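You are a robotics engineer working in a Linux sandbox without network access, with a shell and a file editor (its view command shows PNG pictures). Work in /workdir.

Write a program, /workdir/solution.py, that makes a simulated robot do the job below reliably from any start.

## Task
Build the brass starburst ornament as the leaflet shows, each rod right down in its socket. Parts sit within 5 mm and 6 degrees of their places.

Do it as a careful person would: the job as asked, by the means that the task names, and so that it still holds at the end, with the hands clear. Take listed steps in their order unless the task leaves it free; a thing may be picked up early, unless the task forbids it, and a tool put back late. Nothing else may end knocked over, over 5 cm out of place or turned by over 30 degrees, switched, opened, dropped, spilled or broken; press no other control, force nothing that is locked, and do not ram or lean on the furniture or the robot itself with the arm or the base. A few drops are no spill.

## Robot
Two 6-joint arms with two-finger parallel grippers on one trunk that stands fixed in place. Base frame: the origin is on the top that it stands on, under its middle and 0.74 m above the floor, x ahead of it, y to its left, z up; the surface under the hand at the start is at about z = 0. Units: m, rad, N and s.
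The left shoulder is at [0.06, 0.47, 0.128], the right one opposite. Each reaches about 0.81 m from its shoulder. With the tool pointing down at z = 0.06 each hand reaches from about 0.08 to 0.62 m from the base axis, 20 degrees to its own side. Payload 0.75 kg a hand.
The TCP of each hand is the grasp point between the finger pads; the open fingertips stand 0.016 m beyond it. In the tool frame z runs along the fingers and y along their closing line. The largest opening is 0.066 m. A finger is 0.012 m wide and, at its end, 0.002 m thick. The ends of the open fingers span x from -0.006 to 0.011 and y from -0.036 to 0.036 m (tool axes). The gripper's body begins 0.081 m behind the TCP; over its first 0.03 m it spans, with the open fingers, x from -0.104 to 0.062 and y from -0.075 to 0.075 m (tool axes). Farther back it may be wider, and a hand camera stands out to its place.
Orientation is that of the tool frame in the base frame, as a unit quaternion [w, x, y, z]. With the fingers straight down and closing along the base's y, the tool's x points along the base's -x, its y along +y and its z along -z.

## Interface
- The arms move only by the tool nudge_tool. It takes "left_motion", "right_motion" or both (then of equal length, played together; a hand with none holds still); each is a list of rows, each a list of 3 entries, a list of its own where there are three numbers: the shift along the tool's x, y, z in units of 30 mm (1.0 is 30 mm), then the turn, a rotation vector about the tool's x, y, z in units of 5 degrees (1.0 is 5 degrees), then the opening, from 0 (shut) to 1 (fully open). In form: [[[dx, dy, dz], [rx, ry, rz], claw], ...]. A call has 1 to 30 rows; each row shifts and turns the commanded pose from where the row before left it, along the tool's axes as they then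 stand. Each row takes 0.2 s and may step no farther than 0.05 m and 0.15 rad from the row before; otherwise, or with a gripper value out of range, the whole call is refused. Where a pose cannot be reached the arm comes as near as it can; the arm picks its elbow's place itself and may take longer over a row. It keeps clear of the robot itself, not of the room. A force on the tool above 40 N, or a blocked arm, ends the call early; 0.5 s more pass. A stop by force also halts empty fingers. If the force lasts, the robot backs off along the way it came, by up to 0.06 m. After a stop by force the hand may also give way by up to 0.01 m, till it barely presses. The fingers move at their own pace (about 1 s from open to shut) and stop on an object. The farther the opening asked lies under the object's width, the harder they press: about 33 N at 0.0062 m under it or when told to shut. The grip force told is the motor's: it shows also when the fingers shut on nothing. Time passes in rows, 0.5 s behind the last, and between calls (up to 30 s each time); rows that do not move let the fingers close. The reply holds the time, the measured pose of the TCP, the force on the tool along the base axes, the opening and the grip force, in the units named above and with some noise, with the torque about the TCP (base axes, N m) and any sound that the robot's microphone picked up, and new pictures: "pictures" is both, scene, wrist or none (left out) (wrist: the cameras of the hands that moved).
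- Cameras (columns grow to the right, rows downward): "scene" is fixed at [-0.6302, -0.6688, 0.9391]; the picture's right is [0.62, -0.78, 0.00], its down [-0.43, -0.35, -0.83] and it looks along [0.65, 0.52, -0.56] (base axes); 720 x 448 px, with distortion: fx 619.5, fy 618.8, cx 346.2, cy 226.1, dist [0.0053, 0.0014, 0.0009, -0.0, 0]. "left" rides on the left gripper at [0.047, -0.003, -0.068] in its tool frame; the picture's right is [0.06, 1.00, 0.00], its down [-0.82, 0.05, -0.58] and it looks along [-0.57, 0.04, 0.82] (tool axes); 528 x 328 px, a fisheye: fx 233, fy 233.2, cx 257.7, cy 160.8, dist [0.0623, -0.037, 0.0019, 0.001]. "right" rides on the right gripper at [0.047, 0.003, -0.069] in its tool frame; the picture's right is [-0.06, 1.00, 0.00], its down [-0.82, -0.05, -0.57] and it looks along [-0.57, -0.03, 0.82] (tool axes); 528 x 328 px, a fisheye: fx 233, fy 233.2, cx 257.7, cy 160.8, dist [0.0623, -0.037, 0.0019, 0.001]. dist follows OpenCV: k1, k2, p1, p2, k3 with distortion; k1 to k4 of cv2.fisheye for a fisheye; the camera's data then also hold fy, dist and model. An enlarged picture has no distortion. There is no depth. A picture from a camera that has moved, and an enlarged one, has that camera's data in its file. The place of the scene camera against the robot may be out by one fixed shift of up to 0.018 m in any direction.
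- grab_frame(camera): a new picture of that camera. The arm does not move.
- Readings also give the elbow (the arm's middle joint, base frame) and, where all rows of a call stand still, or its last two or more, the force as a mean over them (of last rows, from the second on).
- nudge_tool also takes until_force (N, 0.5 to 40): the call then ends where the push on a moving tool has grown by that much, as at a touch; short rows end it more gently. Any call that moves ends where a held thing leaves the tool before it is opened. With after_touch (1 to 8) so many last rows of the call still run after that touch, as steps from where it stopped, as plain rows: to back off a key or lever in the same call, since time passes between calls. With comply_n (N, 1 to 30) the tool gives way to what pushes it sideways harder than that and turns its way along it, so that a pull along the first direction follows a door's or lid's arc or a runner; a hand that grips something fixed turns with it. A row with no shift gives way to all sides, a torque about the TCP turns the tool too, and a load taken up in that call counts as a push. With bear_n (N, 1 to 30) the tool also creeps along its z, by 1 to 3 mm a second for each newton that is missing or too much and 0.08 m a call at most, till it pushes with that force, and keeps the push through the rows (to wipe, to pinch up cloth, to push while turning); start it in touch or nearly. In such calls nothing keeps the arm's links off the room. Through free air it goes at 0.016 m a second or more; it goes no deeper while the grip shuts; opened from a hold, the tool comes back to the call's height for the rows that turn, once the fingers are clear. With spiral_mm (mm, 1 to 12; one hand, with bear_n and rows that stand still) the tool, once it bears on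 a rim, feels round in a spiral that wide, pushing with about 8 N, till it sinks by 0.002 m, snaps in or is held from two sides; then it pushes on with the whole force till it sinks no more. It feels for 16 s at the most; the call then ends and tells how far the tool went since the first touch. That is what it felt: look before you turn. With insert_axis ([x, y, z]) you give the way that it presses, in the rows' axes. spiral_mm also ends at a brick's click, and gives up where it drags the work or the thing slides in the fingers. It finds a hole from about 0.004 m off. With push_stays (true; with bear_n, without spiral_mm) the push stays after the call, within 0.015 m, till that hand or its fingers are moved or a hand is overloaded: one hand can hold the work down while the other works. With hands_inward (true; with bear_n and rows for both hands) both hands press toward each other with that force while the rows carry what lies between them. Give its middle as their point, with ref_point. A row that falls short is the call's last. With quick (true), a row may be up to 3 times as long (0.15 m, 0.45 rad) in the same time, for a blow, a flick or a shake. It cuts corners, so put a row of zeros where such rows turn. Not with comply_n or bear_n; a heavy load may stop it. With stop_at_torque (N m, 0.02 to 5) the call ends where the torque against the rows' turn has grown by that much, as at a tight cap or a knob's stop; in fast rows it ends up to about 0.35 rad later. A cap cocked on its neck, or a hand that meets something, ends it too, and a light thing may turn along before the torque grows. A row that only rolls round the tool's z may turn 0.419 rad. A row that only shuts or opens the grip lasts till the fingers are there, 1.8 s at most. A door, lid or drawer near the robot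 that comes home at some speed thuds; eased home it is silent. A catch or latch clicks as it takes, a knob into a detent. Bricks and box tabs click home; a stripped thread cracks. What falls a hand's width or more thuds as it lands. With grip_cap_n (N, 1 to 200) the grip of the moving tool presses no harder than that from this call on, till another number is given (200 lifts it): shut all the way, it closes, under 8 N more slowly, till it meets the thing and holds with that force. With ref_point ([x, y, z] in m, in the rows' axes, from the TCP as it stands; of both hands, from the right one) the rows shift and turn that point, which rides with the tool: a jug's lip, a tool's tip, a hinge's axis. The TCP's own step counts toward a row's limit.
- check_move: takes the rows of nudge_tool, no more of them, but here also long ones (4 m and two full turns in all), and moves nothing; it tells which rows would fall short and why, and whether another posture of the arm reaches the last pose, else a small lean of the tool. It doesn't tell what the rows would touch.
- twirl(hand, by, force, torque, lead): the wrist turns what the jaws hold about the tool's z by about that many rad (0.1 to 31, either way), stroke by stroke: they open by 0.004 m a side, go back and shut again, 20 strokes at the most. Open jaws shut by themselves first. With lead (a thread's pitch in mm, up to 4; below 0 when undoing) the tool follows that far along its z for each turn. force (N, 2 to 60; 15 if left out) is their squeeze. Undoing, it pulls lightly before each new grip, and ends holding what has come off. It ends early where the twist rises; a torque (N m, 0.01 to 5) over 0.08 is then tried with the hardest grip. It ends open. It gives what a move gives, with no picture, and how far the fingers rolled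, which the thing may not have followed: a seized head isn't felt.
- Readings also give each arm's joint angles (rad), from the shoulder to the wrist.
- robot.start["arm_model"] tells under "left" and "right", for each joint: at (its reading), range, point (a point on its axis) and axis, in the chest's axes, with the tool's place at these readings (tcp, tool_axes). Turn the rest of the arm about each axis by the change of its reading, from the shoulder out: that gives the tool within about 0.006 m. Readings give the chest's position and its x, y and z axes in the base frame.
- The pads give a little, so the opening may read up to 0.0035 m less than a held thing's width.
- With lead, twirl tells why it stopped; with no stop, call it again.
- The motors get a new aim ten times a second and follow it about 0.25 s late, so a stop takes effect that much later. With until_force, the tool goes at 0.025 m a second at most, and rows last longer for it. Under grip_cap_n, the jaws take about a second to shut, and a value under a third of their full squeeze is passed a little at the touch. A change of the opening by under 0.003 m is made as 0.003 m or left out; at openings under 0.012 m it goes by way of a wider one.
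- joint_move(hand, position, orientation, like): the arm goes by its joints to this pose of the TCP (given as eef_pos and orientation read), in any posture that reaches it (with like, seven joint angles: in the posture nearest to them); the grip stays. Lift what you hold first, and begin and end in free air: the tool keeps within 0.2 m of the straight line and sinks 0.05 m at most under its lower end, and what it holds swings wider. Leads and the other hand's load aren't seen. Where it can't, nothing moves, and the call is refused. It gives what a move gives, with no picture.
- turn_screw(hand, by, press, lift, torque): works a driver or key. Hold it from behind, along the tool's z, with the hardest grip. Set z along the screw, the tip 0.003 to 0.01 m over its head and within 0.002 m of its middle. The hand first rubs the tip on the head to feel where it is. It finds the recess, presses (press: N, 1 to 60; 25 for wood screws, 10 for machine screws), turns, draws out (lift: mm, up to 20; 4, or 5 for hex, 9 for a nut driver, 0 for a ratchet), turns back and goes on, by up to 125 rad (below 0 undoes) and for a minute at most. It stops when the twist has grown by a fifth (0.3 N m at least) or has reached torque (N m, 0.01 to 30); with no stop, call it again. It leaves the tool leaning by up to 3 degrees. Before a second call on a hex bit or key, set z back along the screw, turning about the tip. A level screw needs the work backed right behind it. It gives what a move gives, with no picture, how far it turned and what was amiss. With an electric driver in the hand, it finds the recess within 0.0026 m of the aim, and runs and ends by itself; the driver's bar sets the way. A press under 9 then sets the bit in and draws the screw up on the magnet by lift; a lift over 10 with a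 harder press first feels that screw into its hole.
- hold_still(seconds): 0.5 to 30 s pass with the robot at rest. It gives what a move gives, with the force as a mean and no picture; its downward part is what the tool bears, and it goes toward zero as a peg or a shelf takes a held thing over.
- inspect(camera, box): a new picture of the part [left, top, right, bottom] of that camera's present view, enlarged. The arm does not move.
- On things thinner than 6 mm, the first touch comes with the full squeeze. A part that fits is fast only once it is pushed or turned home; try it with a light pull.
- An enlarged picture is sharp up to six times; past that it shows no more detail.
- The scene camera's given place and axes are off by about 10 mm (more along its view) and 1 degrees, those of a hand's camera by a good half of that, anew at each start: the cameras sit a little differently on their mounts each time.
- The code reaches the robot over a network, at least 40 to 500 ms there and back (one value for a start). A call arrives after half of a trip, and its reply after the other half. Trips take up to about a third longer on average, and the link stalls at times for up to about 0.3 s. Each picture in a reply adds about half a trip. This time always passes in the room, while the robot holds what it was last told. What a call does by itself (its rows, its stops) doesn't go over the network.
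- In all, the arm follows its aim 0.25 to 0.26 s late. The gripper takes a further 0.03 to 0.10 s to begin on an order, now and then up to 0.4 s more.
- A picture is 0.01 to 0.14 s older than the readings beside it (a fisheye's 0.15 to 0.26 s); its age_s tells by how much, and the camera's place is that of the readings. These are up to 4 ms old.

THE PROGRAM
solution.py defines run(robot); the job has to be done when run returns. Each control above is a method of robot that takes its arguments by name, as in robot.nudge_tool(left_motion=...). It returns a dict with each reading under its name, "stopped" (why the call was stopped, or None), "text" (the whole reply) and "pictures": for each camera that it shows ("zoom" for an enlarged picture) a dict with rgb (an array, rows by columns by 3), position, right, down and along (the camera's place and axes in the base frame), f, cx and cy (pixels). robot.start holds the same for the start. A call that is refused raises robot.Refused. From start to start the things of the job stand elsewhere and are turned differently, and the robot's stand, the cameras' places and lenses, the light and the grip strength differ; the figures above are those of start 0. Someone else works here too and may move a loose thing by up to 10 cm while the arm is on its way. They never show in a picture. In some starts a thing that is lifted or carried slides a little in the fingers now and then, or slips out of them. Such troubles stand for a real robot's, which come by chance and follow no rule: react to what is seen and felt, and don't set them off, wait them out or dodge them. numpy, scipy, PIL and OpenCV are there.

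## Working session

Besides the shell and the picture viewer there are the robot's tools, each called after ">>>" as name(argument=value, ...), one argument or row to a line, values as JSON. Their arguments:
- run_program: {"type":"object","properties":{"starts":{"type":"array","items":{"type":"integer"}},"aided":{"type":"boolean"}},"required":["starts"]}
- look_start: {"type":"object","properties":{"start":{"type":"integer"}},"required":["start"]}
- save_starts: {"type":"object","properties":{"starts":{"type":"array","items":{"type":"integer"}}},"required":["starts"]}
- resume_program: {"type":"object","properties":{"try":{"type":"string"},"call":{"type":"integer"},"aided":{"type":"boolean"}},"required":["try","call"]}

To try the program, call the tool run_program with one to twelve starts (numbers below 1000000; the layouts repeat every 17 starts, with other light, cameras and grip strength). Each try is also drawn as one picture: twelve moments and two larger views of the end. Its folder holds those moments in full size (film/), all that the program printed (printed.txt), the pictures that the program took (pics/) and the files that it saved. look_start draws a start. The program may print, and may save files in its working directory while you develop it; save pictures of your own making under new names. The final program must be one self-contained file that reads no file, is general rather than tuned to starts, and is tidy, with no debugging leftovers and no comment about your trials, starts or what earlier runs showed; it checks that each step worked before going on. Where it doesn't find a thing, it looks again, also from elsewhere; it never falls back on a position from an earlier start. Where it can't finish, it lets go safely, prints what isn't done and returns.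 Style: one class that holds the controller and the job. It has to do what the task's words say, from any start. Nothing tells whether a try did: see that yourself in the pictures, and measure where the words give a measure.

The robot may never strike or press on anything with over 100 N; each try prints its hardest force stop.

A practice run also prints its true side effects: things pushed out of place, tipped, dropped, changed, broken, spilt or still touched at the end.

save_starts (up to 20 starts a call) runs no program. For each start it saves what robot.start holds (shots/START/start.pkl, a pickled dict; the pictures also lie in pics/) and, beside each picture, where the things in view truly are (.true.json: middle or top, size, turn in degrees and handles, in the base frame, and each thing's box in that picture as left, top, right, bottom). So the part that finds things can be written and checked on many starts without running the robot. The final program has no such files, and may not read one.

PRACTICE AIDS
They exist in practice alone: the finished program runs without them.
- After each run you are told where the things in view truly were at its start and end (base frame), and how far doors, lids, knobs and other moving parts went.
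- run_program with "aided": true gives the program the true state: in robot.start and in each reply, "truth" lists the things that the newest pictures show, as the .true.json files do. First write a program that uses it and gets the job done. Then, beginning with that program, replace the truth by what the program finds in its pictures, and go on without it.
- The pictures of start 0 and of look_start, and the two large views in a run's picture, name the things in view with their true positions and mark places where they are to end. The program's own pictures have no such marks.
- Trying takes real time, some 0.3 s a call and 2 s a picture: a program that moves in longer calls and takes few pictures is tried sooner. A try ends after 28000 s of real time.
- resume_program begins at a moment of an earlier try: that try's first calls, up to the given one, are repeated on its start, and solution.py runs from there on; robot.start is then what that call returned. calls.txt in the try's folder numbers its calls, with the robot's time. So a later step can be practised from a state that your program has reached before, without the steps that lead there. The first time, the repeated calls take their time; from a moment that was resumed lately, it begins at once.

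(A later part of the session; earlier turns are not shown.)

```bash
cd /workdir; ls; ls dev runs; cat dev/build.sh; cat dev/vis.py dev/kin.py
```

```text
__pycache__
dev
pics
runs
shots
solution.py
start0
dev:
ba.py
base.py
base2.py
build.sh
ctl.py
err.pkl
err.py
err2.py
exp1.py
fing.py
fric.py
fric2.py
geo.pkl
geo.py
hooks.py
kin.py
lay.py
lib.py
m0.png
m1.png
m2.png
models.py
mont.py
plan.py
plot.py
reach.py
rodgeo.py
room.py
v.png
vis.py

runs:
002_start1
003_start4
004_start4
005_start0
005_start13
005_start2
005_start8
006_start3
006_start9
007_start9
cd /workdir/dev; cat vis.py kin.py models.py plan.py ctl.py hooks.py $1 > ../solution.py; python3 -m py_compile ../solution.py
import cv2
import numpy as np
from scipy.spatial.transform import Rotation

UP = np.array([0.0, 0.0, 1.0])

def unit(v):
    v = np.asarray(v, float)
    return v / (np.linalg.norm(v, axis=-1, keepdims=True) + 1e-12)

def turn(v):
    return Rotation.from_rotvec(np.array(v, float)).as_matrix()

def turn_of(R):
    return Rotation.from_matrix(np.array(R[:3, :3])).as_rotvec()

def pose(R=np.eye(3), p=(0, 0, 0)):
    T = np.eye(4)
    T[:3, :3], T[:3, 3] = R, p
    return T

def inv(T):
    return pose(T[:3, :3].T, -T[:3, :3].T @ T[:3, 3])

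def apply(T, X):
    return np.asarray(X) @ T[:3, :3].T + T[:3, 3]

def frame(z, x_hint=(0.83, 0.55, 0.1)):
    z = unit(z)
    x = unit(np.asarray(x_hint, float) - z * np.dot(x_hint, z))
    return np.c_[x, np.cross(z, x), z]

def ring(axis, n):
    w = (np.arange(n) + 0.5) * 2 * np.pi / n
    return np.c_[np.cos(w), np.sin(w)] @ frame(axis)[:, :2].T

def view_of(picture):
    rgb = cv2.GaussianBlur(np.asarray(picture["rgb"], np.float32), (0, 0), 0.8)
    rgb = rgb * (110 / max(float(np.mean(rgb)), 30)) + 15
    root = 2 * np.sqrt(rgb)
    view = {k: picture.get(k) for k in ("f", "cx", "cy", "dist", "model")}
    view.update(fy=picture.get("fy", picture["f"]), size=np.array(rgb.shape[1::-1]), log=np.log(rgb),
                gx=cv2.Sobel(root, -1, 1, 0) / 8, gy=cv2.Sobel(root, -1, 0, 1) / 8)
    return view

def project(view, Y):
    Y = np.asarray(Y)
    if view.get("model") == "fisheye":
        r = np.hypot(Y[..., 0], Y[..., 1]) + 1e-12
        t = np.arctan2(r, Y[..., 2])
        scale = t * np.polyval(np.r_[view["dist"][::-1], 1], np.minimum(t, 1.3) ** 2) / r
    else:
        scale = 1 / np.maximum(Y[..., 2], 1e-3)
    return Y[..., :2] * scale[..., None] * [view["f"], view["fy"]] + [view["cx"], view["cy"]]

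def in_view(view, px, margin=3):
    return ((px > margin) & (px < view["size"] - 1 - margin)).all(-1)

def sample(image, px):
    return cv2.remap(image, np.asarray(px, np.float32), None, cv2.INTER_LINEAR, borderMode=cv2.BORDER_REPLICATE)

def edge(X, along, out, sign=0.0):
    """Outline points as rows: place, tangent, outward normal, and +1 where the outside is brighter."""
    return np.c_[X, np.broadcast_to(along, X.shape), np.broadcast_to(out, X.shape), np.full(len(X), sign)]

def side_outline(eye, origin, axis, radius, stations):
    e = eye - origin - axis * np.dot(eye - origin, axis)
    k = min(radius / (np.linalg.norm(e) + 1e-9), 1)
    normals = [unit(e) * k + s * np.cross(axis, unit(e)) * np.sqrt(1 - k * k) for s in (1, -1)]
    return np.vstack([edge(origin + np.outer(stations, axis) + radius * n, axis, n) for n in normals])

def end_outline(eye, centre, axis, radius, fillet, n):
    u = ring(axis, n)
    core = centre - axis * fillet + u * (radius - fillet)
    across, ahead = ((eye - core) * u).sum(1), (eye - core) @ axis
    out = unit(u * abs(ahead)[:, None] + np.outer(abs(across), axis))
    return edge(core + fillet * out, np.cross(axis, u), out)[across * ahead < 0]

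def ray_hits(X, eye, cylinders):
    """For each point and cylinder (origin, axis, length, radius): does it stand between point and eye?"""
    A, U, length, radius = cylinders[:, :3], cylinders[:, 3:6], cylinders[:, 6], cylinders[:, 7]
    V = eye - X
    pa, va = X @ U.T - (A * U).sum(1), V @ U.T
    va = np.where(abs(va) < 1e-12, 1e-12, va)
    a = (V * V).sum(1)[:, None] - va ** 2 + 1e-15
    b = (X * V).sum(1)[:, None] - V @ A.T - pa * va
    c = (X * X).sum(1)[:, None] - 2 * X @ A.T + (A * A).sum(1) - pa ** 2 - radius ** 2
    root = np.sqrt(np.maximum(b * b - a * c, 0))
    s0, s1 = -pa / va, (length - pa) / va
    enter = np.maximum(np.maximum((-b - root) / a, np.minimum(s0, s1)), 0)
    leave = np.minimum(np.minimum((-b + root) / a, np.maximum(s0, s1)), 1)
    return enter < leave

def trace(view, T, E):
    """Pixels and outward picture normals of outline points, for the thing's pose T in the camera."""
    Y = apply(T, E[:, :3])
    px = project(view, Y)
    t = unit(project(view, Y + 1e-4 * E[:, 3:6] @ T[:3, :3].T) - px)
    n = np.c_[t[:, 1], -t[:, 0]]
    out = project(view, Y + 1e-4 * E[:, 6:9] @ T[:3, :3].T) - px
    return Y, px, n * np.where((out * n).sum(1) < 0, -1, 1)[:, None]

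def contrast(view, px, n, sign, offsets):
    q = px[:, None] + offsets[None, :, None] * n[:, None]
    g = sample(view["gx"], q) * n[:, None, :1] + sample(view["gy"], q) * n[:, None, 1:]
    light = g.mean(2)
    hue = np.linalg.norm(g - light[..., None], axis=2)
    return np.where(sign[:, None] > 0, np.maximum(light, 0) * 1.5, np.hypot(light, 2 * hue))

def measure(view, T, E, sigma):
    Y, px, n = trace(view, T, E)
    s = np.linspace(-2.5 * sigma, 2.5 * sigma, int(max(21, 7 * sigma)))
    e = contrast(view, px, n, E[:, 9], s)
    w = (e / (1 + e / 1.5)) ** 3 * np.exp(-0.5 * (s / sigma) ** 2) + 1e-9
    w /= w.sum(1, keepdims=True)
    shift = w @ s
    spread = w @ s ** 2 - shift ** 2
    weight = np.minimum((w * e).sum(1) / 0.35, 1) ** 2 / (1 + 2 * spread / sigma ** 2) * in_view(view, px)
    return Y, px, n, shift, weight

def fit(view, outline, T, prior, information, sigmas):
    """Pulls the pose T (thing in camera) onto the picture's edges; gives it with its information matrix."""
    H = information
    for sigma in sigmas:
        E = outline(T)
        if len(E) < 10:
            break
        Y, px, n, shift, weight = measure(view, T, E, sigma)
        g = np.stack([((project(view, Y + 1e-5 * a) - px) * n).sum(1) / 1e-5 for a in np.eye(3)], 1)
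        J = np.c_[np.cross(Y - T[:3, 3], g), g]
        off = np.r_[turn_of(T[:3, :3] @ prior[:3, :3].T), T[:3, 3] - prior[:3, 3]]
        step = np.zeros(6)
        for _ in range(3):
            w = weight / (1 + ((shift - J @ step) / (0.6 * sigma)) ** 2) / sigma ** 2
            H = J.T @ (J * w[:, None]) + information
            step = np.linalg.solve(H, 1.25 * J.T @ (w * shift) - information @ off)
        T = pose(turn(step[:3]) @ T[:3, :3], T[:3, 3] + step[3:])
    return T, H

def support(view, T, E):
    """For each outline point in view, whether the picture has an edge right there."""
    _, px, n = trace(view, T, E)
    s = np.arange(-5, 5.1, 0.5)
    e = contrast(view, px, n, E[:, 9], s)
    near, far = e[:, abs(s) <= 1].max(1), e[:, abs(s) >= 2.5].mean(1)
    peak = abs(s[abs(s) <= 2.5][e[:, abs(s) <= 2.5].argmax(1)]) <= 1
    return (peak & (near > 0.1) & (near > 1.3 * far))[in_view(view, px)]

def doubt(angle, place):
    return np.diag(1 / np.r_[np.radians(angle) * np.ones(3), place * np.ones(3)] ** 2)

SIDE = {"left": 1, "right": -1}
UPPER_ARM, ELBOW_SET, FOREARM, HAND = 0.3059, 0.1962, 0.3, 0.1998

def spin(axis, angle):
    angle = np.asarray(angle, float)
    i, j = (axis + 1) % 3, (axis + 2) % 3
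    R = np.zeros(angle.shape + (3, 3))
    R[..., axis, axis] = 1
    R[..., i, i] = R[..., j, j] = np.cos(angle)
    R[..., j, i], R[..., i, j] = np.sin(angle), -np.sin(angle)
    return R

def shoulder(hand):
    return np.array([0.06, 0.47 * SIDE[hand], 0.128])

def chain(hand, q):
    """Elbow, wrist and tool pose for joint angles q (or for an array of them)."""
    q, s = np.asarray(q, float), -SIDE[hand]
    waist = spin(2, s * q[..., 0])
    elbow = shoulder(hand) + UPPER_ARM * (waist @ spin(1, q[..., 1] + ELBOW_SET))[..., 2]
    fore = waist @ spin(1, q[..., 1] + q[..., 2])
    wrist = elbow + FOREARM * fore[..., 2]
    T = np.zeros(q.shape[:-1] + (4, 4))
    T[..., :3, :3] = fore @ spin(2, s * q[..., 3]) @ spin(1, q[..., 4]) @ spin(2, s * q[..., 5])
    T[..., :3, 3], T[..., 3, 3] = wrist + HAND * T[..., :3, 2], 1
    return elbow, wrist, T

def forward(hand, q):
    return chain(hand, q)[2]

def backward(hand, T):
    """Joint angles (elbow up, wrist not flipped) for tool poses, and the wrist's distance from the shoulder."""
    s = -SIDE[hand]
    w = T[..., :3, 3] - HAND * T[..., :3, 2] - shoulder(hand)
    span = np.linalg.norm(w, axis=-1)
    bend = np.arccos(np.clip((span ** 2 - UPPER_ARM ** 2 - FOREARM ** 2) / (2 * UPPER_ARM * FOREARM), -1, 1))
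    heading = np.arctan2(w[..., 1], w[..., 0])
    upper = np.arccos(w[..., 2] / span) - np.arctan2(FOREARM * np.sin(bend), UPPER_ARM + FOREARM * np.cos(bend))
    R = np.swapaxes(spin(2, heading) @ spin(1, upper + bend), -1, -2) @ T[..., :3, :3]
    return np.stack([s * heading, upper - ELBOW_SET, bend + ELBOW_SET, s * np.arctan2(R[..., 1, 2], R[..., 0, 2]),
                     np.arccos(np.clip(R[..., 2, 2], -1, 1)), s * np.arctan2(R[..., 2, 1], -R[..., 2, 0])], -1), span
```

```bash
cd /workdir; cat dev/models.py dev/plan.py
```

```text
BALL_Z, BALL_R, STEM_R = 0.1045, 0.024, 0.007
BASE_TOP, BASE_R, BASE_FILLET = -0.0565, 0.06, 0.0015
MOUTH, TUBE_R, LIP, BORE_R, CHAMFER = 0.0468, 0.00535, 0.0006, 0.0034, 0.00146
RINGS = {"gold": [(0, 0)], "black": [(26, 60 * k) for k in range(6)], "white": [(52, 30 + 60 * k) for k in range(6)]}
KINDS = [kind for kind, sockets in RINGS.items() for _ in sockets]
AXES = np.array([spin(2, np.radians(a)) @ spin(1, np.radians(t)) @ UP for sockets in RINGS.values() for t, a in sockets])
LENGTH = {"gold": 0.15, "black": 0.125, "white": 0.1}
HEAD_R, HEAD_LENGTH, HEAD_FILLET, SHAFT_R, TIP_FILLET = 0.007, 0.02, 0.003, 0.003, 0.0008
SEAT = 0.025
BLOCK_TOP, ROD_FOOT = 0.04, 0.008

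def cylinder(origin, axis, length, radius):
    return np.r_[origin, axis, length, radius][None]

def rod_solid(T, kind, pad=0.0):
    """A rod's frame lies on its head's end, with z running to its tip."""
    return np.r_[cylinder(T[:3, 3] - pad * T[:3, 2], T[:3, 2], HEAD_LENGTH + 2 * pad, HEAD_R + pad),
                 cylinder(T[:3, 3], T[:3, 2], LENGTH[kind] + pad, SHAFT_R + pad)]

def seated(socket):
    return pose(frame(-AXES[socket]), AXES[socket] * (SEAT + LENGTH[KINDS[socket]]))

STAND_SOLID = np.vstack([cylinder(np.zeros(3), a, MOUTH, TUBE_R) for a in AXES]
                        + [cylinder(UP * BASE_TOP, UP, -BASE_TOP, STEM_R),
                           cylinder(-UP * BALL_Z, UP, BALL_Z + BASE_TOP - BASE_FILLET, BASE_R - 0.0005)])

def stand_outline(eye, filled, others):
    """The stand's visible edges in its own frame (origin in the ball); the last column numbers the sockets."""
    parts = []
    for i, axis in enumerate(AXES):
        u = ring(axis, 20)
        bore = edge(axis * (MOUTH - CHAMFER) + BORE_R * u, np.cross(axis, u), u, 1)
        ray = unit(eye - bore[:, :3])
        slope = np.maximum(ray @ axis, 0.01)[:, None]
        open_to_eye = np.linalg.norm(BORE_R * u + (ray / slope - axis) * CHAMFER, axis=1) < TUBE_R - LIP - 0.0001
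        E = np.vstack([bore[open_to_eye & (i not in filled)], end_outline(eye, axis * MOUTH, axis, TUBE_R, LIP, 28),
                       side_outline(eye, np.zeros(3), axis, TUBE_R, np.linspace(BALL_R + 0.003, MOUTH - 0.002, 9))])
        parts.append(np.c_[E, np.full(len(E), i)])
    u, k = ring(eye, 80), BALL_R / np.linalg.norm(eye)
    out = unit(eye) * k + u * np.sqrt(1 - k * k)
    E = np.vstack([edge(BALL_R * out, np.cross(unit(eye), u), out),
                   end_outline(eye, UP * BASE_TOP, UP, BASE_R, BASE_FILLET, 200),
                   side_outline(eye, np.zeros(3), UP, BASE_R, np.linspace(0.004 - BALL_Z, BASE_TOP - 0.004, 12)),
                   side_outline(eye, np.zeros(3), UP, STEM_R, np.linspace(-0.047, -0.026, 8))])
    E = np.vstack(parts + [np.c_[E, np.full(len(E), -1)]])
    X = E[:, :3] + 0.0002 * E[:, 6:9]
    hit = ray_hits(X, eye, np.vstack([STAND_SOLID, *others]))
    own = np.flatnonzero(E[:, 10] >= 0)
    hit[own, E[own, 10].astype(int)] = False
    ahead = (X * unit(eye - X)).sum(1)
    return E[~hit.any(1) & ~((ahead < 0) & ((X * X).sum(1) - ahead ** 2 < BALL_R ** 2))]

def rod_outline(eye, kind, shown, others=()):
    """A rod's visible edges in its own frame, over the length that is shown."""
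    o = np.zeros(3)
    head = np.vstack([end_outline(eye, o, -UP, HEAD_R, HEAD_FILLET, 64),
                      end_outline(eye, UP * HEAD_LENGTH, UP, HEAD_R, HEAD_FILLET, 64),
                      side_outline(eye, o, UP, HEAD_R, np.linspace(HEAD_FILLET, HEAD_LENGTH - HEAD_FILLET, 12))])
    shaft = np.vstack([side_outline(eye, o, UP, SHAFT_R, np.arange(HEAD_LENGTH + 0.001, shown - 0.001, 0.002)),
                       end_outline(eye, UP * shown, UP, SHAFT_R, TIP_FILLET, 40)])
    solid = np.r_[cylinder(UP * 0.001, UP, HEAD_LENGTH - 0.002, HEAD_R), cylinder(o, UP, shown, SHAFT_R)]
    E = np.vstack([head[~ray_hits(head[:, :3], eye, solid[1:])[:, 0]], shaft[~ray_hits(shaft[:, :3], eye, solid[:1])[:, 0]]])
    return E[~ray_hits(E[:, :3], eye, np.vstack(others)).any(1)] if len(others) else E

def finger_corners(side, width):
    """In the tool frame: along the inner lower edge to the tip, across it, and back along the outer upper edge."""
    return np.array([[-0.0099, 0.0028, -0.0142], [0.0007, -0.0001, 0.0158], [0.0106, -0.0001, 0.016],
                     [0.0106, 0.0015, 0.016], [0.0155, 0.0129, -0.009]]) * [1, side, 1] + [0, side * width / 2, 0]

def finger_outline(width):
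    parts = []
    for s in (1, -1):
        c = finger_corners(s, width)
        for a, b, out, n in zip(c, c[1:], ([-1, -s, 0], [0, -s, 0.3], [1, 0, 1], [1, s, 1]), (18, 16, 4, 24)):
            parts.append(edge(a + np.outer(np.linspace(0.1, 0.9, n), b - a), unit(b - a), unit(out), 1))
    return np.vstack(parts)

def behind_fingers(eye, X, width, pad=0.001):
    """Which points (tool frame) the fingers hide from the eye, taking them as a screen through their outline."""
    flat = lambda P: np.c_[-(P - eye)[:, 0], (P - eye)[:, 1]] / np.maximum((P - eye)[:, 2:], 1e-3)
    p, hidden = flat(X), np.zeros(len(X), bool)
    for s in (1, -1):
        c = flat(finger_corners(s, width) + [pad, -s * pad, 0])
        inside = np.ones(len(X), bool)
        for a, b in zip(c, c[1:]):
            inside &= s * ((b - a)[0] * (p - a)[:, 1] - (b - a)[1] * (p - a)[:, 0]) <= 0
        hidden |= inside
    return hidden & (X[:, 2] > 0.012)

def hunt(view, outline, guesses, reach, keep):
    """Slides each guess's outline over the picture by up to reach pixels; gives the poses that match best."""
    if "maps" not in view:
        view["maps"] = []
        for a in np.arange(8) * np.pi / 4:
            g = view["gx"] * np.float32(np.cos(a)) + view["gy"] * np.float32(np.sin(a))
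            light = g.mean(2)
            for e in (np.hypot(light, 2 * np.linalg.norm(g - light[..., None], axis=2)), np.maximum(light, 0) * 2):
                e = cv2.resize(e / (e + 0.6), None, fx=1 / 3, fy=1 / 3, interpolation=cv2.INTER_AREA)
                view["maps"].append(cv2.GaussianBlur(e, (0, 0), 0.8) - cv2.GaussianBlur(e, (0, 0), 4) * 0.8)
    r = int(reach / 3) + 1
    maps = np.pad(np.array(view["maps"]), ((0, 0), (2 * r, 2 * r), (2 * r, 2 * r)))
    found = []
    for T in guesses:
        E = outline(T)
        _, px, n = trace(view, T, E)
        use = in_view(view, px, 4 - 3 * r)
        layer = 2 * (np.round(np.arctan2(n[:, 1], n[:, 0]) / (np.pi / 4)).astype(int) % 8) + (E[:, 9] > 0)
        score = np.zeros((2 * r + 1, 2 * r + 1), np.float32)
        for (x, y), k in zip(np.round((px[use] - 1) / 3).astype(int) + r, layer[use]):
            score += maps[k, y:y + 2 * r + 1, x:x + 2 * r + 1]
        dy, dx = np.unravel_index(score.argmax(), score.shape)
        moved = T.copy()
        depth = np.mean(apply(T, E[:, :3])[:, 2]) if len(E) else 0
        moved[:2, 3] += np.array([dx - r, dy - r]) * 3 * depth / view["f"]
        found.append((float(score.max()) / np.sqrt(max(len(E), 1)), moved))
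    return [T for _, T in sorted(found, key=lambda f: -f[0])[:keep]]

JOINT_LOW = np.array([-3.0, -1.7, 0.3, -2.6, 0.25, -2.95])
JOINT_HIGH = np.array([3.0, 1.18, 3.0, 2.6, 2.16, 2.95])
FULL_SPAN = 0.601
FULL_OPENING, NEAR_OPENING = 0.066, 0.032
GRIP_POINT = np.array([0.003, 0.0, 0.004])
LEAFLET_SIZE = np.array([0.42, 0.325])
LEAFLET_LEAN = np.radians(54.5)

def capsule(a, b, radius):
    return np.r_[a, b, radius][None]

def rod_capsules(T, kind):
    return np.r_[capsule(apply(T, UP * 0.005), apply(T, UP * (HEAD_LENGTH - 0.005)), HEAD_R + 0.0005),
                 capsule(T[:3, 3], apply(T, UP * LENGTH[kind]), SHAFT_R)]

MAST = np.r_[capsule([0, 0, 0], [0, 0, 0.06], 0.052), capsule([0.005, 0, 0.08], [-0.18, 0, 0.59], 0.024),
             capsule([-0.16, 0, 0.66], [-0.08, 0, 0.68], 0.09)]
BODY = np.array([[x, y, -0.101, 0.022] for x in (-0.025, 0.01, 0.043) for y in (-0.056, -0.028, 0, 0.028, 0.056)]
                + [[x, y, z, 0.024] for x in (-0.055, -0.088) for y in (-0.012, 0.012) for z in (-0.104, -0.135)]
                + [[0.047, 0, -0.072, 0.016], [0, 0, -0.135, 0.04], [0, 0, -0.17, 0.04], [0, 0, -0.205, 0.045]])
FINGER = np.array([[0.004, 0.002, 0.011, 0.007], [0.003, 0.004, 0.0, 0.01], [0.003, 0.007, -0.015, 0.014],
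                   [0.003, 0.012, -0.035, 0.019], [0.003, 0.018, -0.058, 0.025]])

def hand_spheres(width):
    return np.vstack([BODY] + [(FINGER + [0, width / 2, 0, 0]) * [1, s, 1, 1] for s in (1, -1)])

def rod_spheres(T, kind):
    stations = np.linspace(HEAD_LENGTH, LENGTH[kind] - SHAFT_R, 14)
    return np.c_[apply(T, np.outer(stations, UP)), np.full(len(stations), SHAFT_R + 0.0005)]

def gaps(centres, radii, capsules):
    """Smallest gap between each sphere and the capsules."""
    A, D = capsules[:, :3], capsules[:, 3:6] - capsules[:, :3]
    square = (D * D).sum(1) + 1e-12
    along = centres @ D.T - (A * D).sum(1)
    t = np.clip(along / square, 0, 1)
    apart = (centres * centres).sum(-1)[..., None] - 2 * centres @ A.T + (A * A).sum(1) - 2 * t * along + t * t * square
    return (np.sqrt(np.maximum(apart, 0)) - capsules[:, 6]).min(-1) - radii

def grip_of(slant):
    """A rod's pose in the tool when its head is held with the shaft slanting to the camera's side."""
    R = spin(1, slant)
    return pose(R, GRIP_POINT - R[:, 2] * HEAD_LENGTH / 2)

def shifted(T, offset):
    T = T.copy()
    T[..., :3, 3] += offset
    return T

def between(A, B, step=0.01):
    w = turn_of(inv(A) @ B)
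    n = int(np.ceil(max(np.linalg.norm(B[:3, 3] - A[:3, 3]) / step, np.linalg.norm(w) / (4 * step), 1)))
    return np.array([pose(A[:3, :3] @ turn(w * t), A[:3, 3] * (1 - t) + B[:3, 3] * t) for t in np.arange(1, n + 1) / n])

def top_view(view, camera, xs, ys, height):
    """The picture's log colours laid out on a level grid at this height, and where the grid is in view."""
    X = np.stack([*np.meshgrid(xs, ys, indexing="ij"), np.full((len(xs), len(ys)), height)], -1)
    Y = apply(inv(camera), X)
    px = project(view, Y)
    return sample(view["log"], px), in_view(view, px) & (Y[..., 2] > 0.5 * np.linalg.norm(Y, axis=-1))

def peaks(score, spacing, count):
    top = (score >= cv2.dilate(score, np.ones((spacing, spacing), np.uint8))) & (score > 0)
    return np.argwhere(top)[np.argsort(-score[top])][:count]
```

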